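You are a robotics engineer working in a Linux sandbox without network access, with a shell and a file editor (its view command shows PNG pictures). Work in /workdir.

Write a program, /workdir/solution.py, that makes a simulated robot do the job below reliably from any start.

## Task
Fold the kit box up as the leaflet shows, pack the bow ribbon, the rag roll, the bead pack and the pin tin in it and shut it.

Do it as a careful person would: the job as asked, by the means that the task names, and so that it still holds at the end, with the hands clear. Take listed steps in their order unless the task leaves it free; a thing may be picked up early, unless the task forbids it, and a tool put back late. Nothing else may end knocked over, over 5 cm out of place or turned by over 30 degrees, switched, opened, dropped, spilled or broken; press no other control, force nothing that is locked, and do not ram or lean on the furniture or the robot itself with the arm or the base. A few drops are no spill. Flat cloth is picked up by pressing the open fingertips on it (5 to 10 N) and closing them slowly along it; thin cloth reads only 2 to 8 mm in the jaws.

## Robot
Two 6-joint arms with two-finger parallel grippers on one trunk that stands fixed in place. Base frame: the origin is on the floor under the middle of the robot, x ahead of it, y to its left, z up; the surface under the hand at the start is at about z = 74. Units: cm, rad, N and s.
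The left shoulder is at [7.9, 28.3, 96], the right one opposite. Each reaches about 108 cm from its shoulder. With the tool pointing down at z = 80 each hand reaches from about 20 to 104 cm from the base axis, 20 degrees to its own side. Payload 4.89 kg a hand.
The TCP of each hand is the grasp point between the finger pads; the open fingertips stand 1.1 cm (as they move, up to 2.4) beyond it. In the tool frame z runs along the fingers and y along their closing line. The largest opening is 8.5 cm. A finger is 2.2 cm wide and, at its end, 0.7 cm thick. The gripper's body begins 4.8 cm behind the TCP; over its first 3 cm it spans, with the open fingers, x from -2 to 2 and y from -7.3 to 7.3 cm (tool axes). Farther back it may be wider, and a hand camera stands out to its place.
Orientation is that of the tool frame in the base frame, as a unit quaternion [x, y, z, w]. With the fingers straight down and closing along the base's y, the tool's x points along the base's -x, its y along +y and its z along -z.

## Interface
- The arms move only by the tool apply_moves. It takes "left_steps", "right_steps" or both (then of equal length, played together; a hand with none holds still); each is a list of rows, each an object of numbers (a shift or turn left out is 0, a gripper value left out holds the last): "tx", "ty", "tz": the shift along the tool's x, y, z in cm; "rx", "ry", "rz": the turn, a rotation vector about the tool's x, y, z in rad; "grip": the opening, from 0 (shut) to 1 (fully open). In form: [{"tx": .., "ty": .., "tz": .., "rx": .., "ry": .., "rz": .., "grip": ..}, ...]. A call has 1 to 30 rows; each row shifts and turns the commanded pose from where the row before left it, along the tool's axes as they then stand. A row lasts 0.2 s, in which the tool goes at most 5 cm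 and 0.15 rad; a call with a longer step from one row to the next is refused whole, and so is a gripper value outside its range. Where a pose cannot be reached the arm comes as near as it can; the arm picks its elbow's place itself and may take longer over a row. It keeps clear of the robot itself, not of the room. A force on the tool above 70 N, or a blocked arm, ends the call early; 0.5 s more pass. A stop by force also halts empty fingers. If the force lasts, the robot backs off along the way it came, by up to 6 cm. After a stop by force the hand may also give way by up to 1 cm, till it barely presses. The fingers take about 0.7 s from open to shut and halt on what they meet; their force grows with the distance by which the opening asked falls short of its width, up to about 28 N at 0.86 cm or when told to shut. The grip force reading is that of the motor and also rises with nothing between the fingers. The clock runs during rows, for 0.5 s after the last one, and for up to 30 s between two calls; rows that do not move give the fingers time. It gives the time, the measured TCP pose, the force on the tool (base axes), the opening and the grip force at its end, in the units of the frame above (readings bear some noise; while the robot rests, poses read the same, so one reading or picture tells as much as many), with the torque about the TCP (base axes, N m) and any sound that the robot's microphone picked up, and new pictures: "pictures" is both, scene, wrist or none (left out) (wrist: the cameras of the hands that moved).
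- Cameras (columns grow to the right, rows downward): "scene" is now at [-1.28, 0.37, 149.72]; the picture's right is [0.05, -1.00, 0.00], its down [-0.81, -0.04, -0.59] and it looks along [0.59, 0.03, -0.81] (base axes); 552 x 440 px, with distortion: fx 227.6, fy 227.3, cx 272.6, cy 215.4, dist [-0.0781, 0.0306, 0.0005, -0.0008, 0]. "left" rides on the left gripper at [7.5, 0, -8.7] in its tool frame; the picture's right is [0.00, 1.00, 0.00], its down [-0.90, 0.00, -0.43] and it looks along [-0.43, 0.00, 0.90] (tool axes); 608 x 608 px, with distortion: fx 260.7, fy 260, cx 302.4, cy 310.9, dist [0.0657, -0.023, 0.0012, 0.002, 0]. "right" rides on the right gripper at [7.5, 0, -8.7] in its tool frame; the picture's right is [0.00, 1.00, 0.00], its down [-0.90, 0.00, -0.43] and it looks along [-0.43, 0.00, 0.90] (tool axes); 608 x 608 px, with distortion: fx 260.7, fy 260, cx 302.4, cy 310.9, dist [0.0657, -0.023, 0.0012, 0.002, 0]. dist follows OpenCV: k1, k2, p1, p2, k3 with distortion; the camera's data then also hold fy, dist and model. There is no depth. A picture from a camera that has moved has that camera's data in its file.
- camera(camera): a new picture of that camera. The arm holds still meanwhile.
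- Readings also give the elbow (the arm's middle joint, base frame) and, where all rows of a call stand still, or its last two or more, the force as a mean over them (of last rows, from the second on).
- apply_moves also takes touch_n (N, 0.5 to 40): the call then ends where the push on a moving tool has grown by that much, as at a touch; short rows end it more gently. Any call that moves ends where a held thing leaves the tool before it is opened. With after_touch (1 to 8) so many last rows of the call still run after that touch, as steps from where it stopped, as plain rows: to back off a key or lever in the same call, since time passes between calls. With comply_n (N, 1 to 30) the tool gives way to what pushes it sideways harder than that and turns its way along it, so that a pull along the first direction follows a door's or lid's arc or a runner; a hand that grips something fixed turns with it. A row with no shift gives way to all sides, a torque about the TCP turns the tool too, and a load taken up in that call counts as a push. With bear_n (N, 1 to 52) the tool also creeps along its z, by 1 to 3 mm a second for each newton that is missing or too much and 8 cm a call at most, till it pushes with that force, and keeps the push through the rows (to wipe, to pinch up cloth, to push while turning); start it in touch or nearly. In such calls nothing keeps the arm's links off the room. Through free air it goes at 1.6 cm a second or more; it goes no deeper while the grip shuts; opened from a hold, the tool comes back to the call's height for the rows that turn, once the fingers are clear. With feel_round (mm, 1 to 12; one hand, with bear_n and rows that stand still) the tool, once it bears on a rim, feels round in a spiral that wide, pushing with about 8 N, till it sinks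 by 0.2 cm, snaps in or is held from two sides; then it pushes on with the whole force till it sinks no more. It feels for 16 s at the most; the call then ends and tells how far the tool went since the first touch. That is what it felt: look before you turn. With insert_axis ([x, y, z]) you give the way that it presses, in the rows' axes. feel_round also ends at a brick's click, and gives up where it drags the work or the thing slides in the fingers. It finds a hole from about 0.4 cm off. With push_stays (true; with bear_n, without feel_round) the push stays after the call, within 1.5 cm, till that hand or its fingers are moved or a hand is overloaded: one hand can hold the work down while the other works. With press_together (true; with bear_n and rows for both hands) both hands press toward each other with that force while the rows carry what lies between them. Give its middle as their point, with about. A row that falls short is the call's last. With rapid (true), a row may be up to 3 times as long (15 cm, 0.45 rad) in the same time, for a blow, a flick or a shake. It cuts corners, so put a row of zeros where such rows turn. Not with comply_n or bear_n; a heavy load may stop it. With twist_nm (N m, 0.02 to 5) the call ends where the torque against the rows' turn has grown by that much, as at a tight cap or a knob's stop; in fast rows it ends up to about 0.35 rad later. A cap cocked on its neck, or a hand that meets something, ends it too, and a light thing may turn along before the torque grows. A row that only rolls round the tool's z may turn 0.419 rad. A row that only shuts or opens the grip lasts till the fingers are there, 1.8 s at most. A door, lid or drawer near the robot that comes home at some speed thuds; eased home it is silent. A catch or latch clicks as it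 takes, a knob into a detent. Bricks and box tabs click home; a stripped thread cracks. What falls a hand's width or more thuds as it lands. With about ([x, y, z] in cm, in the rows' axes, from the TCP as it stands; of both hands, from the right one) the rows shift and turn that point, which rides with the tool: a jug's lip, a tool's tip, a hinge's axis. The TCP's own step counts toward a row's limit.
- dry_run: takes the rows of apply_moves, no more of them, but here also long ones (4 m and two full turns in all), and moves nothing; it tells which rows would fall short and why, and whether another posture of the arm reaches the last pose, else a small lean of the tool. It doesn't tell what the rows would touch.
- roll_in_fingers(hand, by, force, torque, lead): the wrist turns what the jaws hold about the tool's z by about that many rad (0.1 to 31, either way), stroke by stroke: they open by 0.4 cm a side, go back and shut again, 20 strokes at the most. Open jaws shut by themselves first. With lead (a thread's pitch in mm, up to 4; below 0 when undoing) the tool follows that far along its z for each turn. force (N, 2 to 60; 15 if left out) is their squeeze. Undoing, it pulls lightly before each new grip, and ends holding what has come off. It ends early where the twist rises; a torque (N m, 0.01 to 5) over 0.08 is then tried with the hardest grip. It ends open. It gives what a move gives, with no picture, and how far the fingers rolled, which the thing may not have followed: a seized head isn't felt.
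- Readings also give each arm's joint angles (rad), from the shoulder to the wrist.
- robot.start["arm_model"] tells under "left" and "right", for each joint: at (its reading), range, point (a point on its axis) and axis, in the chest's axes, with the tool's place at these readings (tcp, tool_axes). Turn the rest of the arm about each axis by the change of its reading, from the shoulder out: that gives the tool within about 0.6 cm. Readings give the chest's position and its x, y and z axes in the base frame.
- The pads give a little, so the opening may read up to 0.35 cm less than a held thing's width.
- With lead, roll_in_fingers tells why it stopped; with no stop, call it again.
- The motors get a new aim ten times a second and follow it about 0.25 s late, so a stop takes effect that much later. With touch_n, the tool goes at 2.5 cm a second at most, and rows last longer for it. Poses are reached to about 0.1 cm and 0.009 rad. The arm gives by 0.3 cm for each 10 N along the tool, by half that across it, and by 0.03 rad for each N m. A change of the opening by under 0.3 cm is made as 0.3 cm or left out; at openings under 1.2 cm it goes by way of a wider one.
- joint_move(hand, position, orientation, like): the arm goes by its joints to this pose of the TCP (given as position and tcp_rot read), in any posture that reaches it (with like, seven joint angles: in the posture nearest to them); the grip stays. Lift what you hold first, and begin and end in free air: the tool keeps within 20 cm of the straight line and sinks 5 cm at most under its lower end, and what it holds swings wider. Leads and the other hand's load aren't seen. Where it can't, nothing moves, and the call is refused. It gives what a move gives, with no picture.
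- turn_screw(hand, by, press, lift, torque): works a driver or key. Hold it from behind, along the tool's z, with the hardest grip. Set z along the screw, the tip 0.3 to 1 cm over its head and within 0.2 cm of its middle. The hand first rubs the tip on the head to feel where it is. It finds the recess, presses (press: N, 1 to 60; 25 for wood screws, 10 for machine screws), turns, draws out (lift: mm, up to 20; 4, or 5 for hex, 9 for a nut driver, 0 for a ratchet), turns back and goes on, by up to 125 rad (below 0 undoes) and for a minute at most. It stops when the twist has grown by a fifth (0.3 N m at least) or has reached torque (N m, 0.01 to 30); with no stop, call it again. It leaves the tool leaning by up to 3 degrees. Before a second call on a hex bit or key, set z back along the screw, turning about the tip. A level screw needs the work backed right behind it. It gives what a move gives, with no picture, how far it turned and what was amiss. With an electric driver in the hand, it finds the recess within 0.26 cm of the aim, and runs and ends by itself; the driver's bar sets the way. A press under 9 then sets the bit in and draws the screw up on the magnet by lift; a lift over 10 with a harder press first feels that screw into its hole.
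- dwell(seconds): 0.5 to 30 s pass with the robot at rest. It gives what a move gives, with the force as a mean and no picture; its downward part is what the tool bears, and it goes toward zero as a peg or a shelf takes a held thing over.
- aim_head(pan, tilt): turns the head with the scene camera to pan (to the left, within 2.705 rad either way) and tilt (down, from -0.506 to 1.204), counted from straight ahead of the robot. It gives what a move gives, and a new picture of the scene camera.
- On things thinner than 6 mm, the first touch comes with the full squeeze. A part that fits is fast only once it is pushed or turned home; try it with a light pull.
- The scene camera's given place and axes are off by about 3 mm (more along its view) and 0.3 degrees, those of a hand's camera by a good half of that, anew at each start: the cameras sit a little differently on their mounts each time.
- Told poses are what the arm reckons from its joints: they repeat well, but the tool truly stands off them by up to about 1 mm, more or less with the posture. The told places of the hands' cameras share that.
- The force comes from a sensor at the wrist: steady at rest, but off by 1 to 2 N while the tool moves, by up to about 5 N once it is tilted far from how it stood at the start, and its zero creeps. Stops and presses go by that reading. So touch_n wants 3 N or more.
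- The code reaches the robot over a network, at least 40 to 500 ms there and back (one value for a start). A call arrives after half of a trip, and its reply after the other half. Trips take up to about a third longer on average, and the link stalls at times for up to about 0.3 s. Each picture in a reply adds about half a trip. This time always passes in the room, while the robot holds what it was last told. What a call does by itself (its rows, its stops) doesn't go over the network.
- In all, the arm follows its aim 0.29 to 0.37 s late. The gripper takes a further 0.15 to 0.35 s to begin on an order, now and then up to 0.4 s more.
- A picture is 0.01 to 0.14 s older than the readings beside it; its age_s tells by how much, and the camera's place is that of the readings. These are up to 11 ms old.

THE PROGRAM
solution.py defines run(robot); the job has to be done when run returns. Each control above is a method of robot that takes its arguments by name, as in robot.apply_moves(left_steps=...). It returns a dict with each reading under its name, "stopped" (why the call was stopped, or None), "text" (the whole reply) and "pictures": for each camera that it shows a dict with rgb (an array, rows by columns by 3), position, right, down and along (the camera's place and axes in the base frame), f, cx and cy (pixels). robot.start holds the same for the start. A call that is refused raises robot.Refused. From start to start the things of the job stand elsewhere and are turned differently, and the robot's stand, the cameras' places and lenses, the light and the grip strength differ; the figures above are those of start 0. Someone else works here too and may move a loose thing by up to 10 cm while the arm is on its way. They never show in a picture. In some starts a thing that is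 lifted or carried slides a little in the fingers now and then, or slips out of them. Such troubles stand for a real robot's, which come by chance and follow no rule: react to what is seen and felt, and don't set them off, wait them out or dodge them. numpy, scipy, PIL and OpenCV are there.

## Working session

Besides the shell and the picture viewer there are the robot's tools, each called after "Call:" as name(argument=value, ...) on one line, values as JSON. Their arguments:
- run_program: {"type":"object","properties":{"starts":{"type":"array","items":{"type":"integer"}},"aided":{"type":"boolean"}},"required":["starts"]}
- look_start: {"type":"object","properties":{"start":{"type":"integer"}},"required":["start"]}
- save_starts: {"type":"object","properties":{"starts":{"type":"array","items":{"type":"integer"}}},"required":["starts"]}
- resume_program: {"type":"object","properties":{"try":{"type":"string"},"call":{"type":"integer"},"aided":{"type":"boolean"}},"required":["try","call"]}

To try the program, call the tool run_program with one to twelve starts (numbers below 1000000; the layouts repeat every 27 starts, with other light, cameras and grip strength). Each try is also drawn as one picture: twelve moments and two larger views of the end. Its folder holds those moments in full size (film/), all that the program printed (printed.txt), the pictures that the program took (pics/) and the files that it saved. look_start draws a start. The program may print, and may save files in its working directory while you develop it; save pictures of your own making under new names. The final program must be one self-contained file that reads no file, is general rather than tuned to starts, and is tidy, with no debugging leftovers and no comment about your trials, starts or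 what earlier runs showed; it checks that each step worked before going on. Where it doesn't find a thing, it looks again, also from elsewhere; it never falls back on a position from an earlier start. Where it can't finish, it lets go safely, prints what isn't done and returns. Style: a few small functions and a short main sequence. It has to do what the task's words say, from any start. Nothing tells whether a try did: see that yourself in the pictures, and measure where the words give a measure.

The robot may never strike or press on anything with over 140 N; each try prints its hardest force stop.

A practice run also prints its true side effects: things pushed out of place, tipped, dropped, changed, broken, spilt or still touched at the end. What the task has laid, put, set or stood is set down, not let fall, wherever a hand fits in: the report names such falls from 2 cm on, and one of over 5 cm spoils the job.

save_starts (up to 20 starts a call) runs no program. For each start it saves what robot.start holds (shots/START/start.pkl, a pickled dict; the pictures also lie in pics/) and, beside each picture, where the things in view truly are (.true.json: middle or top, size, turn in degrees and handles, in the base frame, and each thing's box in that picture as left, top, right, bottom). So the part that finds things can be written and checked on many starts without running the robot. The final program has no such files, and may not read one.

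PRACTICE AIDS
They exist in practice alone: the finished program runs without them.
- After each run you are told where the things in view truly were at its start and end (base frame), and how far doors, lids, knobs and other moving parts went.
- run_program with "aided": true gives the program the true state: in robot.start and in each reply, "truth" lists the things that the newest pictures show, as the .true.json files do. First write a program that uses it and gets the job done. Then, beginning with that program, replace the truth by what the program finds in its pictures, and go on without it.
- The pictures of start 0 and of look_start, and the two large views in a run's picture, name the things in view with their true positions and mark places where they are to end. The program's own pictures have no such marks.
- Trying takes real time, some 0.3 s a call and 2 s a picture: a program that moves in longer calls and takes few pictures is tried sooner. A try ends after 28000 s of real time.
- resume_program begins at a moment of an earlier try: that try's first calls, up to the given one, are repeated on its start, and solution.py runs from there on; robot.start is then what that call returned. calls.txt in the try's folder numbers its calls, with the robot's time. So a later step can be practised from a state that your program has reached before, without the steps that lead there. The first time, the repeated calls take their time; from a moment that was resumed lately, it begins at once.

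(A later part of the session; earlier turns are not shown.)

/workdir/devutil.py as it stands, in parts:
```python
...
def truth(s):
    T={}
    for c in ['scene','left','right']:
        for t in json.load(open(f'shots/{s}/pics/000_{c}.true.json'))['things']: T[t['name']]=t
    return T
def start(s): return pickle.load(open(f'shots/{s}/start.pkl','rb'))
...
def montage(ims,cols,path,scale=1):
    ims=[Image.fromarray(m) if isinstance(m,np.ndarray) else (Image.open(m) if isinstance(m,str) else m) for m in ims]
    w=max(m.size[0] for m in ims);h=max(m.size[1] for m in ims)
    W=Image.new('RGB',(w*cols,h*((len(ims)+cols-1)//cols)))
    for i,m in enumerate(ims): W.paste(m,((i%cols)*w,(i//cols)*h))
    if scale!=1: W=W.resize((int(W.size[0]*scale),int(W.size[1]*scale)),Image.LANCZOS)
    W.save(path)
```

```bash
cd /workdir; cut -c1-170 $(ls -d runs/* | tail -1)/printed.txt | head -22
```

```text
[11.3] lever p [-11.17  -0.03   2.81] err [-0.14 -0.03  0.56] F [-3.66 -1.15 12.5 ] T [-0.05 -0.62 -0.01] gap 7.2 9.9 
       left side=25.1 [47.5, -51.3, 74.1] 170.0 0
[14.8] free p [-12.06  -0.     6.23] err [-0.03 -0.   -0.02] F [-1.26 -0.32 -0.1 ] T [ 0.04 -0.18 -0.02] gap 8.0 0.0 
       left side=7.6 [47.4, -51.3, 74.1] 170.0 0
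[18.2] ready p [-13.92  -0.02   2.72] err [-0.03 -0.02 -0.03] F [ 0.16  0.84 -0.1 ] T [-0.1   0.01 -0.01] gap 4.99 0.0 
       left side=7.6 [47.4, -51.3, 74.1] 170.0 0
[20.3] touch p [-14.32   0.     2.87] err [0.01 0.   0.04] F [0.19 0.64 0.  ] T [-0.09  0.03 -0.03] gap 3.01 0.0 
       left side=7.6 [47.4, -51.3, 74.1] 170.0 0
[22.2] shut p [-14.86  -0.05   3.49] err [ 0.01 -0.05 -0.04] F [-0.19  0.48  0.  ] T [-0.07 -0.04 -0.02] gap 0.0 28.1 
       left side=7.0 [47.2, -51.3, 74.2] 170.0 0
[24.5] 60 p [-13.06   0.     6.62] err [-0.    0.    0.03] F [0.2  0.03 0.2 ] T [-0.03  0.04 -0.02] gap 0.0 27.6 
       left side=7.0 [47.2, -51.3, 74.2] 170.0 0
[26.9] 90 p [-9.62 -0.03  7.25] err [-0.04 -0.03  0.  ] F [-0.33  0.14  0.  ] T [-0.05 -0.04 -0.01] gap 0.0 27.4 
       left side=7.0 [47.2, -51.3, 74.2] 170.0 0
[29.6] back p [-13.61  -0.08   6.6 ] err [ 0.02 -0.08  0.03] F [-0.13  0.18  0.5 ] T [-0.03  0.01  0.01] gap 0.0 27.4 
       left side=7.0 [47.2, -51.3, 74.2] 170.0 0
[33.4] open p [-13.48  -0.02   5.85] err [-0.06 -0.02  0.03] F [0.48 1.3  0.7 ] T [-0.18  0.11 -0.07] gap 4.0 0.0 
       left side=7.0 [47.2, -51.3, 74.2] 170.0 0
[38.4] deep p [-12.19   0.02   4.49] err [-0.04  0.02  0.06] F [-0.03  1.31 -0.3 ] T [-0.19 -0.05 -0.06] gap 0.0 28.1 
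       left side=7.0 [47.2, -51.3, 74.2] 170.0 0
[41.9] 120 p [-7.85 -0.05  4.16] err [-0.06 -0.05  0.02] F [-1.24 -1.03  0.5 ] T [ 0.08 -0.22 -0.07] gap 0.0 27.5 
       left side=7.0 [47.2, -51.3, 74.2] 170.0 0
```

```bash
cd /workdir && ls && cat lib.py && cat exp.py && cat devutil.py && ls runs
```

```text
devutil.py
exp.py
lib.py
m1.png
m2.png
parts.py
pics
runs
shots
show_truth.py
solution.py
start0
t1.py
import numpy as np, cv2
from scipy.spatial.transform import Rotation as Rot
np.set_printoptions(precision=2, suppress=True, linewidth=200)
def rot(axis, a): return Rot.from_rotvec(np.asarray(axis, float)/np.linalg.norm(axis)*a).as_matrix()
X, Y, Z = np.eye(3)
rad = np.radians
def tip_len(gap): return 1.09 + 0.96*(np.sqrt(5.715**2 - (gap/2 - 0.49)**2) - 4.3045)
def tool(y, z=(0, 0, -1)):
    z = np.asarray(z, float); z = z/np.linalg.norm(z)
    y = np.asarray(y, float); y = y - z*(y@z); y /= np.linalg.norm(y)
    return np.column_stack([np.cross(y, z), y, z])
class Rig:
    def __init__(s, robot):
        s.robot = robot; s.r = robot.start; s.cmd = {}; s.gap = {}
        for h in ('left', 'right'):
            s.cmd[h] = s.pose(h); s.gap[h] = s.r[h+'_finger_gap']
        s.T = {}
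        s.note()
    def note(s):
        tr = s.r.get('truth') or []
        if isinstance(tr, dict): tr = tr.get('things', [])
        s.new = {t['name']: t for t in tr}
        s.T.update(s.new)
    def pose(s, h): return np.array(s.r[h+'_position'], float), Rot.from_quat(s.r[h+'_tcp_rot']).as_matrix()
    def force(s, h): return np.array(s.r[h+'_wrist_force'], float)
    def rows(s, h, way, step, turn):
        p0, R0 = s.cmd[h]; g0 = s.gap[h]; out = []
        for w in way:
            p1, R1 = np.asarray(w[0], float), (R0 if w[1] is None else w[1])
            g1 = w[2] if len(w) > 2 and w[2] is not None else None
            rv = Rot.from_matrix(R0.T @ R1).as_rotvec()
            n = int(max(1, np.ceil(np.linalg.norm(p1-p0)/step), np.ceil(np.linalg.norm(rv)/turn)))
            for i in range(n):
                t = (R0 @ Rot.from_rotvec(rv*i/n).as_matrix()).T @ (p1-p0)/n
                row = dict(zip(('tx','ty','tz','rx','ry','rz'), map(float, np.r_[t, rv/n])))
                if g1 is not None: row['grip'] = float(np.clip(g1/8.5, 0, 1))
                out.append(row)
            p0, R0 = p1, R1
            if g1 is not None: g0 = g1
        return out, (p0, R0), g0
    def go(s, h, way, step=3.5, turn=0.13, pictures='none', **kw):
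        rows, end, g = s.rows(h, way, step, turn)
        for i in range(0, len(rows), 30):
            last = i+30 >= len(rows)
            s.r = s.robot.apply_moves(**{h+'_steps': rows[i:i+30]}, pictures=pictures if last else 'none', **kw)
            if s.r['stopped']: break
        s.note()
        s.gap[h] = g
        s.cmd[h] = s.pose(h) if s.r['stopped'] or 'bear_n' in kw or 'comply_n' in kw else end
        extra = [l for l in s.r['text'].split('\n') if not l.startswith(('time','left_','right_','chest','head','left joints','right joints'))]
        extra = [l for l in extra if 'changed by as much' not in l]
        if extra: print('   !', ' | '.join(extra)[:400])
        if 'out of reach' in s.r['text']: s.cmd[h] = s.pose(h)
        return s.r
    def still(s, h, n=4, **kw): return s.go(h, [(s.cmd[h][0], None)]*n, **kw)
    def grip(s, h, gap, **kw): return s.go(h, [(s.cmd[h][0], None, gap)], **kw)
    def cam(s, c):
        r = s.robot.camera(camera=c); keep = s.r; s.r = r; s.note(); s.r = keep; return r['pictures'][c]
    def angles(s): return ' '.join(f"{n[8:]}={t['now']:.0f}" for n, t in s.new.items() if 'now' in t) + (f" box={s.new['kit box']['centre']},{s.new['kit box']['yaw']},tilt {s.new['kit box']['tilt']}" if 'kit box' in s.new else '')
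    def frame(s):
        b = s.T['kit box']; s.c = np.array(b['centre'][:2] + [74.0]); s.B = rot(Z, rad(b['yaw']))
    def W(s, p): return s.c + s.B @ np.asarray(p, float)
    def bgo(s, h, way, **kw): return s.go(h, [(s.W(w[0]), None if w[1] is None else s.B @ w[1], *w[2:]) for w in way], **kw)
    def say(s, h, tag=''):
        p, R = s.pose(h)
        print(f"[{s.r['time']:.1f}] {tag} p", s.B.T@(p-s.c), 'err', s.B.T@(p-s.cmd[h][0]), 'F', s.B.T@s.force(h), 'T', s.B.T@np.array(s.r[h+'_wrist_torque']), 'gap', s.r[h+'_finger_gap'], s.r[h+'_finger_force'], 'STOP' if s.r['stopped'] else '')
def lever(A, u, phi, gap, sgn=1, cmd=None):
    e = np.cos(phi)*u + np.sin(phi)*Z; z = np.sin(phi)*u - np.cos(phi)*Z
    A = np.asarray(A, float) + max(0, np.sin(phi))*0.7*Z
    return A + e*gap/2 - z*tip_len(gap), tool(sgn*e, z), gap if cmd is None else cmd
def ang(g, *names):
    print('      ', ' '.join(f"{n}={g.new['kit box '+n]['now']}" for n in names if 'kit box '+n in g.new), *([g.new['kit box'][k] for k in ('centre','yaw','tilt')] if 'kit box' in g.new else []))
def mf(g, h):
    g.still(h, 8); return g.B.T @ np.array(g.r[h+'_mean force'])
def pinch(H, u, L, th, gap, press, sgn=1, cmd=None, drop=0.0):
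    """outer pad on the edge of a panel raised by th, inner tip pressed on the floor"""
    B = H + (L*np.cos(th) + 0.15*np.sin(th))*u + (0.15 + L*np.sin(th) - 0.15*np.cos(th) - drop)*Z
    phi = np.arcsin((B[2] - 0.3)/(gap + (0.7 if B[2] > 0.3 else 0)))
    e = np.cos(phi)*u + np.sin(phi)*Z; z = np.sin(phi)*u - np.cos(phi)*Z
    return B - e*gap/2 - z*tip_len(gap) - press*Z, tool(sgn*e, z), gap if cmd is None else cmd
def prop(H, u, d, phi, gap, press, sgn=1, cmd=None):
    """inner fingertip on the card d inside the crease, tool leaning by phi"""
    e = np.cos(phi)*u + np.sin(phi)*Z; z = np.sin(phi)*u - np.cos(phi)*Z
    P = H - (d + 0.7)*u + (0.3 - press)*Z
    return P + (0.7 + gap/2)*e - z*tip_len(gap), tool(sgn*e, z), gap if cmd is None else cmd
def edge2d(L, th): return np.array([L*np.cos(th) + 0.15*np.sin(th), 0.15 + L*np.sin(th) - 0.15*np.cos(th)])
def gap_for(L, d, th, phi):
    P = np.array([-d-0.7, 0.3]); e = np.array([np.cos(phi), np.sin(phi)])
    if th - np.pi/2 < phi: return (edge2d(L, th) - P)@e - 0.7
    n = np.array([np.sin(th), -np.cos(th)])
    return (0.15 - (P - [0, 0.15])@n)/(e@n) - 0.7
def stick_phi(L, d, th, s):
    v = edge2d(L, th) - [-d-0.7, 0.3]
    return np.arctan2(v[1], v[0]) - np.arcsin(s/np.linalg.norm(v))
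def axes(u, phi): return np.cos(phi)*u + np.sin(phi)*Z, np.sin(phi)*u - np.cos(phi)*Z
def wedge(H, u, L, th, phi, s, sgn=1, cmd=0, gap=None, down=0.0):
    """the panel's edge lies s deep on the outer pad"""
    e, z = axes(u, phi); E = edge2d(L, th); a = min(th - phi, np.pi/2)
    if gap is None: gap = s/np.tan(a) + 0.3/np.sin(a)
    return H + E[0]*u + (E[1] - down)*Z - e*gap/2 + (s - tip_len(gap))*z, tool(sgn*e, z), cmd
def hold(H, u, th, r, sgn=1, gap=0, down=0.0):
    """fingertips at r from the crease in the plane of a panel at th"""
    e, z = axes(u, th - np.pi/2)
    return H + (0.15 - down)*Z - z*(r + tip_len(gap)), tool(sgn*e, z), gap
def run(robot):
    g = Rig(robot); g.frame(); h = 'right'; nm = 'left side'
    u = -X; H = 10.15*u; L = 5.35; press = 0.85
    def show(tag): g.cam(h); g.say(h, tag); ang(g, nm)
    def now(): return rad(g.T['kit box '+nm]['now'])
    g.bgo(h, [pinch(H + 2*Z, u, L+0.4, 0, 8.4, 0)]); g.still(h, 2)
    g.bgo(h, [pinch(H, u, L+0.4, 0, 8.4, 0), pinch(H, u, L+0.4, 0, 8.4, press)], step=0.5)
    g.bgo(h, [pinch(H, u, L+0.2, 0, 8.0, press)]*2 + [pinch(H, u, L-0.05, 0, 7.5, press)]*3)
    way = [pinch(H, u, L-0.05, rad(t), gp, press, cmd=c) for t, gp, c in ((3, 7.5, 7.2), (8, 7.4, 7.2), (15, 7.2, 6.9), (22, 7.1, 6.9), (29, 7.0, 6.9))]
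    g.bgo(h, way); show('lever')
    w = way[-1]
    g.bgo(h, [(w[0] + 0.3*u + 0.3*Z, w[1], 8.0)]); g.bgo(h, [(w[0] + 4*Z + u, w[1])]); show('free'); g.frame()
    th0 = now(); al = rad(-10); s = (edge2d(L, th0)[1] - 0.25)/np.cos(al)
    g.bgo(h, [wedge(H + 3*Z + 0.6*u, u, L, th0, al, s, cmd=5, gap=5)]); g.bgo(h, [wedge(H + 0.6*u, u, L, th0, al, s, cmd=5, gap=5)]); show('ready')
    g.bgo(h, [wedge(H, u, L, th0, al, s, cmd=3, gap=3)]); show('touch')
    g.bgo(h, [wedge(H, u, L, th0 + rad(8), al, s)]*3); show('shut')
    g.bgo(h, [wedge(H, u, L, rad(t), al, s, down=0.1) for t in (30, 37, 45, 52, 60)]); show('60')
    g.bgo(h, [wedge(H, u, L, rad(t), rad(t-75), s, down=0.1) for t in (70, 80, 90)]); show('90')
    g.bgo(h, [wedge(H, u, L, rad(t), rad(t-85), s, down=0.0) for t in (80, 70, 60)]); show('back')
    g.bgo(h, [hold(H, u, rad(60), 4.3, gap=4)]); g.still(h); show('open'); g.frame()
    g.bgo(h, [hold(H, u, rad(65), 2.3, gap=4)]); g.bgo(h, [hold(H, u, rad(65), 2.3, gap=0)]); g.still(h); show('deep')
    g.bgo(h, [hold(H, u, rad(t), 2.3, down=0.1) for t in range(70, 121, 5)]); show('120')
    g.bgo(h, [hold(H, u, rad(t), 2.3) for t in range(115, 69, -5)]); g.bgo(h, [hold(H, u, rad(70), 2.3, gap=3)]); g.bgo(h, [hold(H, u, rad(70), 8, gap=3)]); show('free'); g.frame()
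    R = tool(Y)
    def top(th, c=0.0, up=0.0):
        return (H + (L - c)*np.cos(th)*u + (0.15 + (L - c)*np.sin(th) + 0.15*abs(np.cos(th)) + 2.42 + up)*Z, R, 0)
    for goal in (150, 160, 168):
        th0 = now()
        g.bgo(h, [top(th0, up=2)]); g.bgo(h, [top(th0, up=0.4)]); g.bgo(h, [top(th0, 0.25)], step=0.3); show('top')
        g.bgo(h, [top(t, np.interp(t, rad([100, 140]), [0.25, 0.05])) for t in np.linspace(th0, rad(goal), 16)]); show(f'over {goal}')
        g.bgo(h, [top(t, -0.3) for t in rad(np.linspace(goal, 100, 8))] + [top(rad(90), up=3)]); show('free'); g.frame()
import json,pickle,numpy as np,cv2
from PIL import Image
def truth(s):
    T={}
    for c in ['scene','left','right']:
        for t in json.load(open(f'shots/{s}/pics/000_{c}.true.json'))['things']: T[t['name']]=t
    return T
def start(s): return pickle.load(open(f'shots/{s}/start.pkl','rb'))
def loadpic(path):
    d=json.load(open(path+'.json')); d={k:(np.array(v,float) if isinstance(v,list) else v) for k,v in d.items()}
    d['rgb']=np.array(Image.open(path+'.png').convert('RGB')); return d
def project(pic,P):
    d=np.asarray(P,float)-pic['position']; z=d@pic['along']; zz=np.where(z>0.1,z,np.nan)
    x=d@pic['right']/zz; y=d@pic['down']/zz
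    k1,k2,p1,p2,k3=pic['dist']; r2=x*x+y*y; g=1+k1*r2+k2*r2*r2+k3*r2**3
    g=np.where(r2<2.6,g,np.nan)
    return np.stack([pic['f']*(x*g+2*p1*x*y+p2*(r2+2*x*x))+pic['cx'],pic['fy']*(y*g+p1*(r2+2*y*y)+2*p2*x*y)+pic['cy']],-1)
def rz(a): return np.array([[np.cos(a),-np.sin(a),0],[np.sin(a),np.cos(a),0],[0,0,1]])
def ortho(pic,c,yaw,xr,yr,ppc,z):
    xs=np.arange(xr[0],xr[1],1/ppc); ys=np.arange(yr[1],yr[0],-1/ppc)
    X,Y=np.meshgrid(xs,ys); P=np.stack([X,Y,0*X],-1)@rz(yaw).T+[c[0],c[1],z]
    uv=np.nan_to_num(project(pic,P),nan=-9).astype(np.float32)
    return cv2.remap(pic['rgb'],uv[...,0],uv[...,1],cv2.INTER_CUBIC)
def montage(ims,cols,path,scale=1):
    ims=[Image.fromarray(m) if isinstance(m,np.ndarray) else (Image.open(m) if isinstance(m,str) else m) for m in ims]
    w=max(m.size[0] for m in ims);h=max(m.size[1] for m in ims)
    W=Image.new('RGB',(w*cols,h*((len(ims)+cols-1)//cols)))
    for i,m in enumerate(ims): W.paste(m,((i%cols)*w,(i//cols)*h))
    if scale!=1: W=W.resize((int(W.size[0]*scale),int(W.size[1]*scale)),Image.LANCZOS)
    W.save(path)
003_start6
004_start14
005_start1
006_start1
007_start1
008_start2
009_start2
010_start1
011_start1
012_start1
```

View /workdir/start0/pics/000_scene.png

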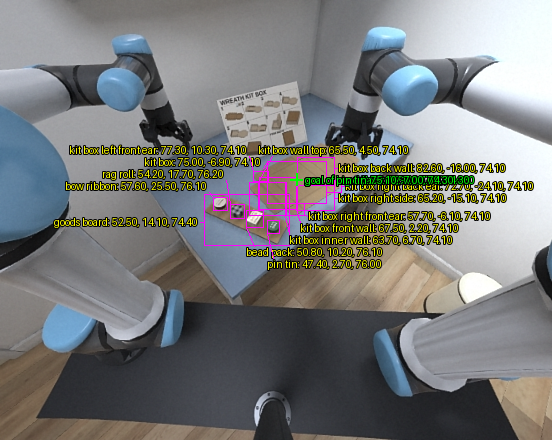

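```bash
cd /workdir && ls runs/012_start1 runs/012_start1/pics runs/012_start1/film && cat runs/012_start1/printed.txt | cut -c1-220 | head -40; ls pics runs/003_start6/pics runs/004_start14/pics
```

```text
runs/012_start1:
calls.txt
film
film.png
pics
printed.txt
solution.py

runs/012_start1/film:
00_0s.png
01_5s.png
02_17s.png
03_22s.png
04_30s.png
05_42s.png
06_47s.png
07_59s.png
08_64s.png
09_71s.png
10_83s.png
11_87s.png

runs/012_start1/pics:
000_left.json
000_left.png
000_right.json
000_right.png
000_scene.json
000_scene.png
008_right.json
008_right.png
011_right.json
011_right.png
015_right.json
015_right.png
017_right.json
017_right.png
020_right.json
020_right.png
022_right.json
022_right.png
024_right.json
024_right.png
027_right.json
027_right.png
030_right.json
030_right.png
035_right.json
035_right.png
038_right.json
038_right.png
043_right.json
043_right.png
048_right.json
048_right.png
051_right.json
051_right.png
053_right.json
053_right.png
058_right.json
058_right.png
061_right.json
061_right.png
063_right.json
063_right.png
068_right.json
068_right.png
071_right.json
071_right.png
073_right.json
073_right.png
[11.3] lever p [-11.17  -0.03   2.81] err [-0.14 -0.03  0.56] F [-3.66 -1.15 12.5 ] T [-0.05 -0.62 -0.01] gap 7.2 9.9 
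       left side=25.1 [47.5, -51.3, 74.1] 170.0 0
[14.8] free p [-12.06  -0.     6.23] err [-0.03 -0.   -0.02] F [-1.26 -0.32 -0.1 ] T [ 0.04 -0.18 -0.02] gap 8.0 0.0 
       left side=7.6 [47.4, -51.3, 74.1] 170.0 0
[18.2] ready p [-13.92  -0.02   2.72] err [-0.03 -0.02 -0.03] F [ 0.16  0.84 -0.1 ] T [-0.1   0.01 -0.01] gap 4.99 0.0 
       left side=7.6 [47.4, -51.3, 74.1] 170.0 0
[20.3] touch p [-14.32   0.     2.87] err [0.01 0.   0.04] F [0.19 0.64 0.  ] T [-0.09  0.03 -0.03] gap 3.01 0.0 
       left side=7.6 [47.4, -51.3, 74.1] 170.0 0
[22.2] shut p [-14.86  -0.05   3.49] err [ 0.01 -0.05 -0.04] F [-0.19  0.48  0.  ] T [-0.07 -0.04 -0.02] gap 0.0 28.1 
       left side=7.0 [47.2, -51.3, 74.2] 170.0 0
[24.5] 60 p [-13.06   0.     6.62] err [-0.    0.    0.03] F [0.2  0.03 0.2 ] T [-0.03  0.04 -0.02] gap 0.0 27.6 
       left side=7.0 [47.2, -51.3, 74.2] 170.0 0
[26.9] 90 p [-9.62 -0.03  7.25] err [-0.04 -0.03  0.  ] F [-0.33  0.14  0.  ] T [-0.05 -0.04 -0.01] gap 0.0 27.4 
       left side=7.0 [47.2, -51.3, 74.2] 170.0 0
[29.6] back p [-13.61  -0.08   6.6 ] err [ 0.02 -0.08  0.03] F [-0.13  0.18  0.5 ] T [-0.03  0.01  0.01] gap 0.0 27.4 
       left side=7.0 [47.2, -51.3, 74.2] 170.0 0
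[33.4] open p [-13.48  -0.02   5.85] err [-0.06 -0.02  0.03] F [0.48 1.3  0.7 ] T [-0.18  0.11 -0.07] gap 4.0 0.0 
       left side=7.0 [47.2, -51.3, 74.2] 170.0 0
[38.4] deep p [-12.19   0.02   4.49] err [-0.04  0.02  0.06] F [-0.03  1.31 -0.3 ] T [-0.19 -0.05 -0.06] gap 0.0 28.1 
       left side=7.0 [47.2, -51.3, 74.2] 170.0 0
[41.9] 120 p [-7.85 -0.05  4.16] err [-0.06 -0.05  0.02] F [-1.24 -1.03  0.5 ] T [ 0.08 -0.22 -0.07] gap 0.0 27.5 
       left side=7.0 [47.2, -51.3, 74.2] 170.0 0
[48.2] free p [-13.7   -0.04   9.78] err [-0.01 -0.04 -0.1 ] F [ 0.07  1.33 -0.7 ] T [-0.17 -0.02 -0.07] gap 3.01 0.0 
       left side=7.0 [47.2, -51.3, 74.2] 170.0 0
[54.5] top p [-15.25   0.     3.31] err [-0.04  0.   -0.03] F [-0.18 -0.13  1.  ] T [-0.02  0.02  0.01] gap 0.0 24.0 
       left side=6.1 [47.2, -51.3, 74.2] 170.0 0
[59.0] over 150 p [-5.59 -0.04  5.31] err [-0.03 -0.04 -0.04] F [-0.93 -0.47  0.6 ] T [ 0.05 -0.16  0.03] gap 0.0 27.1 
       left side=6.4 [47.2, -51.3, 74.2] 170.0 0
[62.1] free p [-10.2   -0.03  10.88] err [-0.05 -0.03 -0.04] F [ 0.31 -0.05 -0.3 ] T [ 0.    0.05 -0.01] gap 0.0 27.1 
       left side=6.4 [47.2, -51.3, 74.2] 170.0 0
[66.4] top p [-15.27   0.02   3.26] err [-0.05  0.02 -0.03] F [0.26 0.25 1.4 ] T [-0.13  0.04  0.02] gap 0.0 23.8 
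       left side=5.9 [47.2, -51.3, 74.2] 170.0 0
[70.9] over 160 p [-5.2   0.02  4.53] err [-0.03  0.02  0.01] F [-0.13 -0.43  1.1 ] T [ 0.07 -0.03 -0.01] gap 0.0 27.5 
       left side=6.4 [47.2, -51.3, 74.2] 170.0 0
[74.1] free p [-10.23  -0.05  10.88] err [-0.08 -0.05 -0.04] F [ 0.16  0.23 -0.2 ] T [-0.04  0.02  0.  ] gap 0.0 27.5 
       left side=6.4 [47.2, -51.3, 74.2] 170.0 0
[78.4] top p [-15.3    0.02   3.31] err [-0.08  0.02  0.02] F [ 0.01 -0.61  1.3 ] T [ 0.02 -0.03 -0.01] gap 0.0 24.3 
       left side=6.2 [47.2, -51.3, 74.1] 170.0 0
[82.9] over 168 p [-4.98 -0.04  3.83] err [-0.01 -0.04  0.01] F [0.23 0.45 0.7 ] T [-0.08  0.03  0.01] gap 0.0 27.9 
       left side=6.4 [47.2, -51.3, 74.1] 170.0 0
pics:

runs/003_start6/pics:
000_left.json
000_left.png
000_right.json
000_right.png
000_scene.json
000_scene.png
004_right.json
004_right.png
005_right.json
005_right.png
006_right.json
006_right.png
008_right.json
008_right.png
009_right.json
009_right.png
010_right.json
010_right.png
011_right.json
011_right.png
011_scene.json
011_scene.png

runs/004_start14/pics:
000_left.json
000_left.png
000_right.json
000_right.png
000_scene.json
000_scene.png
080_right.json
080_right.png
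080_scene.json
080_scene.png
```

```bash
cd /workdir && python3 -c "
from devutil import *
p='runs/012_start1/pics/'
montage([p+'008_right.png',p+'015_right.png',p+'017_right.png',p+'020_right.png'],2,'m1.png')
montage(['runs/003_start6/pics/%03d_right.png'%i for i in (4,5,6,8,9,10)],3,'m2.png')
"
```

```text
(no output)
```

View /workdir/m1.png

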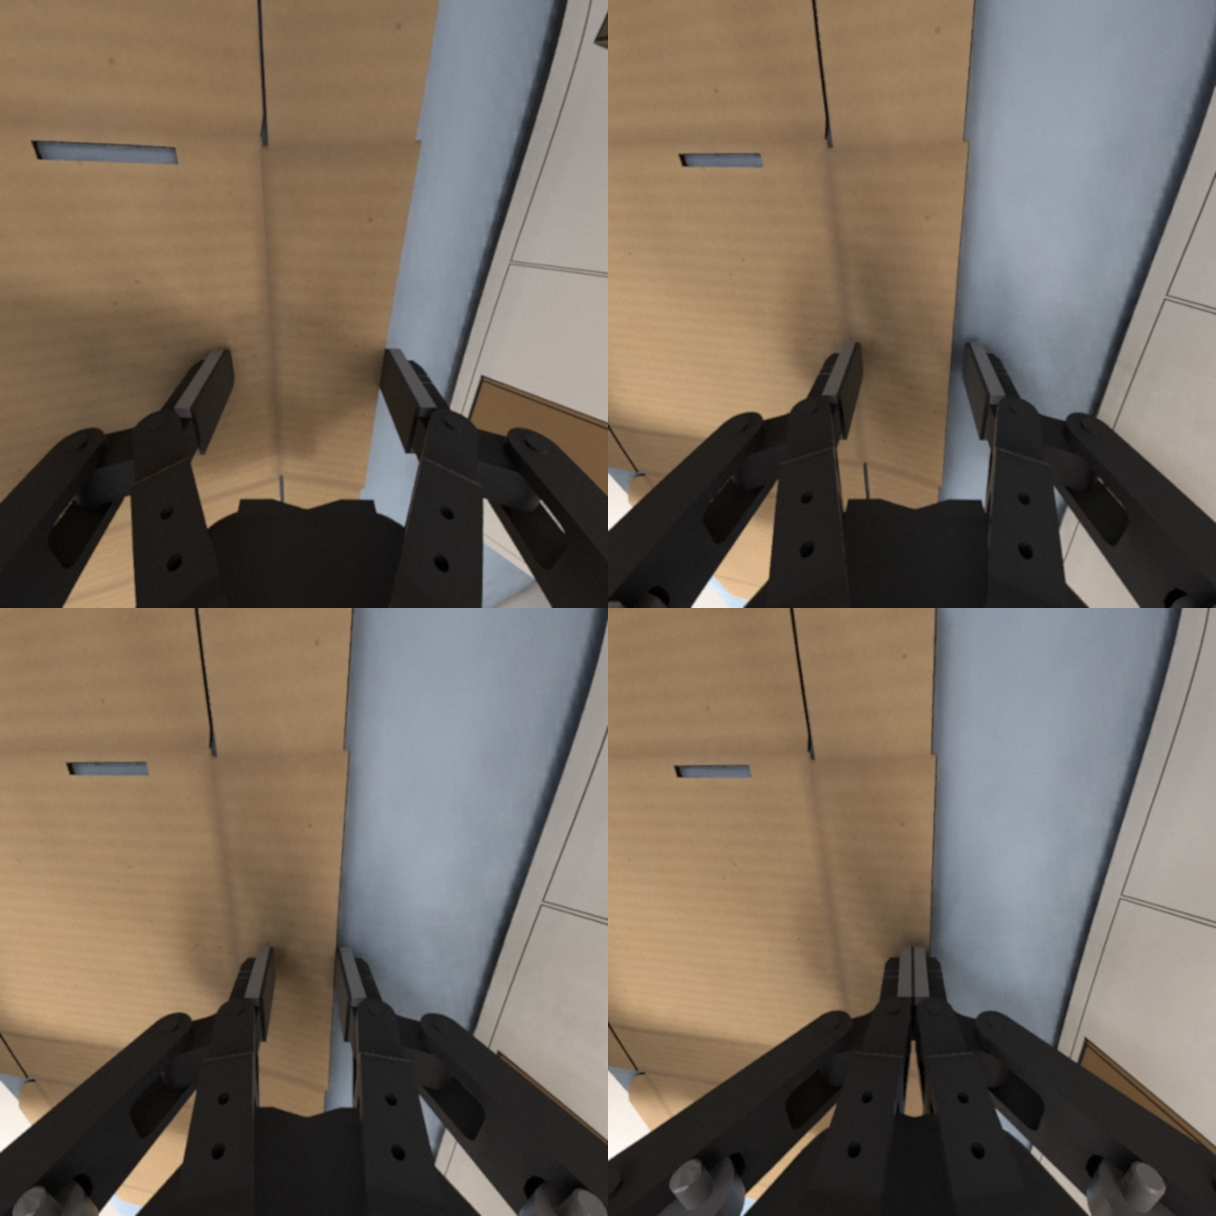

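View /workdir/m2.png

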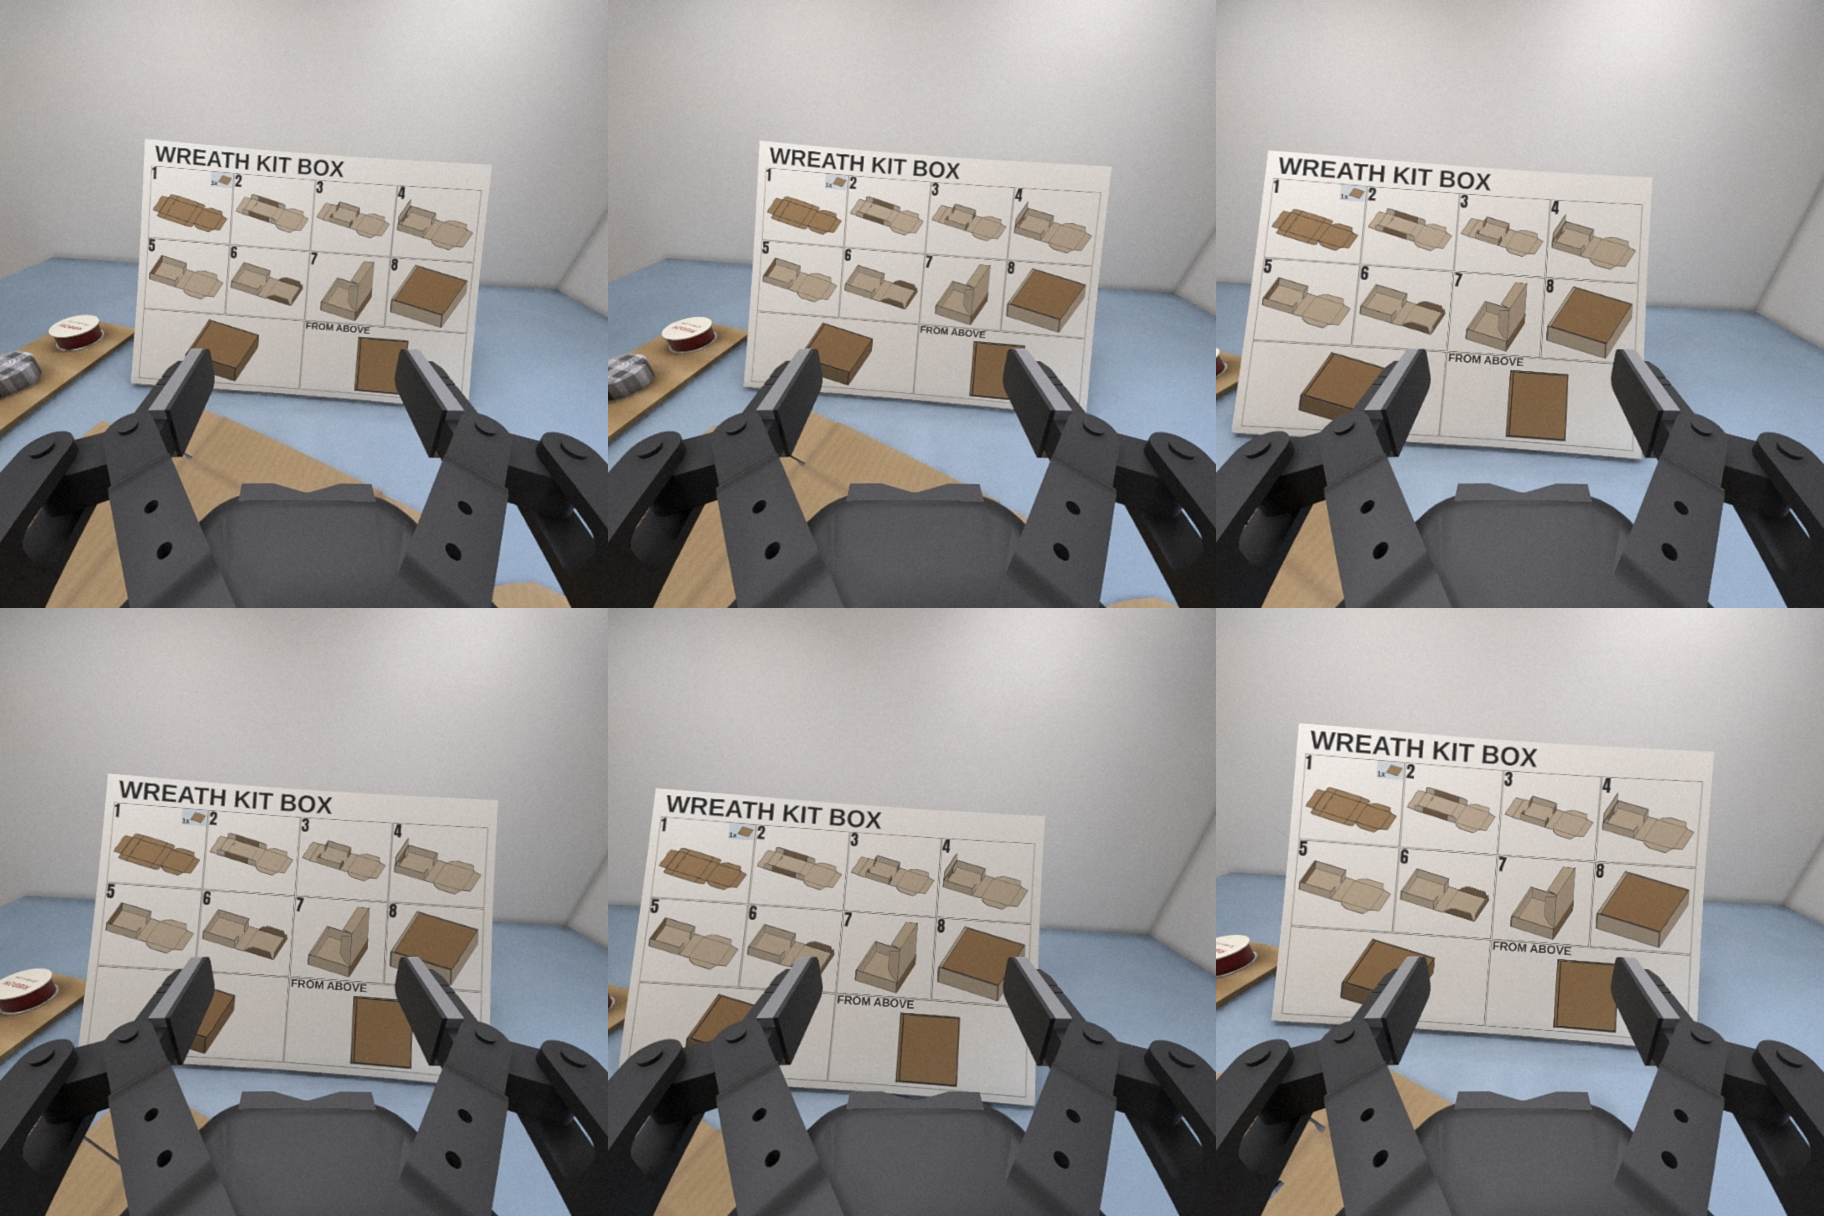

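```bash
cd /workdir && python3 -c "
from devutil import *
s=start(0)
import pprint; pprint.pprint(s['arm_model'],width=200,compact=True)
print([k for k in s])
T=truth(0)
for n,t in T.items(): print(n,{k:v for k,v in t.items() if k not in('name','box')})
" | cut -c1-260; cat t1.py | head -40
```

```text
{'left': {'at': [-0.14032, 0.04119, 0.0, 1.77744, 1.81811, 1.57062, -0.14032],
          'axis': [[0.0, 0.0, -1.0], [-0.1398, 0.9902, 0.0], [0.0, 0.0, 0.0], [-0.1398, 0.9902, 0.0], [0.1398, -0.9902, 0.0], [0.9902, 0.1398, -0.0004], [0.0004, 0.0002, 1.0]],
          'point': [[6.0, 42.0, 0.0], [7.93, 28.34, 0.0], [7.93, 28.34, 0.0], [7.83, 41.55, 42.46], [45.46, 46.86, 32.85], [47.23, 34.29, 32.85], [57.13, 35.68, 22.84]],
          'range': [[-2.96706, 2.96706], [-1.65806, 1.95477], [0.0, 0.0], [0.03491, 2.86234], [-1.15192, 4.76475], [-2.96706, 2.96706], [-3.05433, 3.05433]],
          'slides': [False, False, False, False, False, False, False],
          'tcp': [57.13, 35.68, 8.64],
          'tool_axes': [[-1.0, 0.0001, 0.0004], [0.0001, 1.0, -0.0002], [-0.0004, -0.0002, -1.0]]},
 'right': {'at': [0.20001, 0.04224, 0.0, 1.69751, 1.74079, 1.56975, 0.20001],
           'axis': [[0.0, 0.0, 1.0], [-0.1987, 0.9801, 0.0], [0.0, 0.0, 0.0], [-0.1987, 0.9801, 0.0], [0.1987, -0.9801, 0.0], [-0.9801, -0.1987, -0.0009], [0.0007, 0.0012, -1.0]],
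           'point': [[6.0, -42.0, 0.0], [3.26, -28.48, 0.0], [3.26, -28.48, 0.0], [7.62, -40.96, 42.46], [45.49, -33.28, 35.87], [42.97, -20.83, 35.87], [52.78, -18.83, 25.88]],
           'range': [[-2.96706, 2.96706], [-1.65806, 1.95477], [0.0, 0.0], [0.03491, 2.86234], [-1.15192, 4.76475], [-2.96706, 2.96706], [-3.05433, 3.05433]],
           'slides': [False, False, False, False, False, False, False],
           'tcp': [52.79, -18.82, 11.68],
           'tool_axes': [[-1.0, 0.0, -0.0007], [0.0, 1.0, 0.0012], [0.0007, 0.0012, -1.0]]}}
['stopped', 'text', 'time', 'left_position', 'left_tcp_rot', 'left_wrist_force', 'left_wrist_torque', 'left_finger_gap', 'left_finger_force', 'left_joint angles', 'left_elbow', 'right_position', 'right_tcp_rot', 'right_wrist_force', 'right_wrist_torque', 'righ
kit box {'centre': [75.0, -6.9, 74.1], 'size': [20.3, 18.3, 0.3], 'yaw': -140.0, 'tilt': 0, 'foot_top_z': [74.0, 74.3]}
bow ribbon {'centre': [57.6, 25.5, 76.1], 'size': [5.4, 5.4, 2.5], 'yaw': 156.0, 'tilt': 0, 'foot_top_z': [74.9, 77.4]}
kit box inside {'top': [75.1, -7.0, 74.3], 'size': [17.6, 14.6], 'yaw': -140.0}
rag roll {'centre': [54.2, 17.7, 76.2], 'size': [5.2, 5.2, 2.6], 'yaw': 156.0, 'tilt': 0, 'foot_top_z': [74.9, 77.5]}
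bead pack {'centre': [50.8, 10.2, 76.1], 'size': [6.0, 4.4, 2.4], 'yaw': 156.0, 'tilt': 0, 'foot_top_z': [74.9, 77.3]}
pin tin {'centre': [47.4, 2.7, 76.0], 'size': [5.0, 5.0, 2.2], 'yaw': 156.0, 'tilt': 0, 'foot_top_z': [74.9, 77.1]}
kit box right side {'centre': [65.2, -15.1, 74.1], 'moves': 'turns', 'axis': [-0.64, 0.77, 0.0], 'pivot': [67.2, -13.4, 74.1], 'now': 0.0, 'shut_open': [90.0, 0.0]}
kit box right front ear {'centre': [57.7, -6.1, 74.1], 'handles': [[56.6, -4.1, 74.1]], 'moves': 'turns', 'axis': [0.77, 0.64, 0.0], 'pivot': [59.5, -8.4, 74.1], 'now': -0.0, 'shut_open': [90.0, 0.0]}
goods board {'centre': [52.5, 14.1, 74.4], 'size': [11.0, 34.0, 0.9], 'yaw': 156.0, 'tilt': 0, 'foot_top_z': [74.0, 74.9]}
kit box right back ear {'centre': [72.7, -24.1, 74.1], 'handles': [[74.5, -25.6, 74.1]], 'moves': 'turns', 'axis': [-0.77, -0.64, 0.0], 'pivot': [70.8, -21.9, 74.1], 'now': 0.0, 'shut_open': [90.0, 0.0]}
kit box front wall {'centre': [67.5, 2.2, 74.1], 'moves': 'turns', 'axis': [0.77, 0.64, 0.0], 'pivot': [69.2, 0.1, 74.1], 'now': -0.0, 'shut_open': [90.0, 0.0]}
kit box inner wall {'centre': [63.7, 6.7, 74.1], 'handles': [[62.5, 8.1, 74.1]], 'moves': 'turns', 'axis': [0.77, 0.64, 0.0], 'pivot': [65.3, 4.7, 74.1], 'now': -0.0, 'shut_open': [90.0, 0.0]}
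kit box wall top {'centre': [65.5, 4.5, 74.1], 'moves': 'turns', 'axis': [0.77, 0.64, 0.0], 'pivot': [65.8, 4.2, 74.1], 'now': -0.0, 'shut_open': [90.0, 0.0]}
kit box left front ear {'centre': [77.3, 10.3, 74.1], 'handles': [[75.1, 11.4, 74.1]], 'moves': 'turns', 'axis': [0.77, 0.64, 0.0], 'pivot': [79.3, 8.1, 74.1], 'now': -0.0, 'shut_open': [90.0, 0.0]}
kit box back wall {'centre': [82.6, -16.0, 74.1], 'moves': 'turns', 'axis': [-0.77, -0.64, 0.0], 'pivot': [80.9, -13.9, 74.1], 'now': -0.0, 'shut_open': [90.0, 0.0]}
from devutil import *
ims=[]
for s in [1,4]:
    T=truth(s); b=T['kit box']; pic=start(s)['pictures']['right']
    im=ortho(pic,b['centre'],np.radians(b['yaw']),(-18,18),(-23,39),22,74.3).copy()
    for x in range(-15,16,5): cv2.line(im,((x+18)*22,0),((x+18)*22,12),(255,0,0),1); cv2.putText(im,str(x),((x+18)*22,24),0,0.4,(255,0,0))
    for x in range(-18,18):
        for y in range(-23,39): cv2.circle(im,((x+18)*22,(39-y)*22),1 if (x%5 or y%5) else 2,(255,0,0),-1)
    for y in range(-20,39,5): cv2.putText(im,str(y),(0,(39-y)*22),0,0.4,(255,0,0))
    ims.append(im)
montage(ims,2,'m1.png')
ims=[]
for s in range(27):
    pic=start(s)['pictures']['scene']
    im=ortho(pic,(0,0),-np.pi/2,(-70,120),(0,140),2,74.0).copy()
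    for sh in (42,-42): cv2.circle(im,(int((-sh+70)*2),int((140-6)*2)),88*2,(255,0,0) if sh>0 else (0,200,0),1)
    cv2.putText(im,str(s),(5,20),0,0.7,(255,255,0),2)
    ims.append(im)
montage(ims,5,'m2.png')
```

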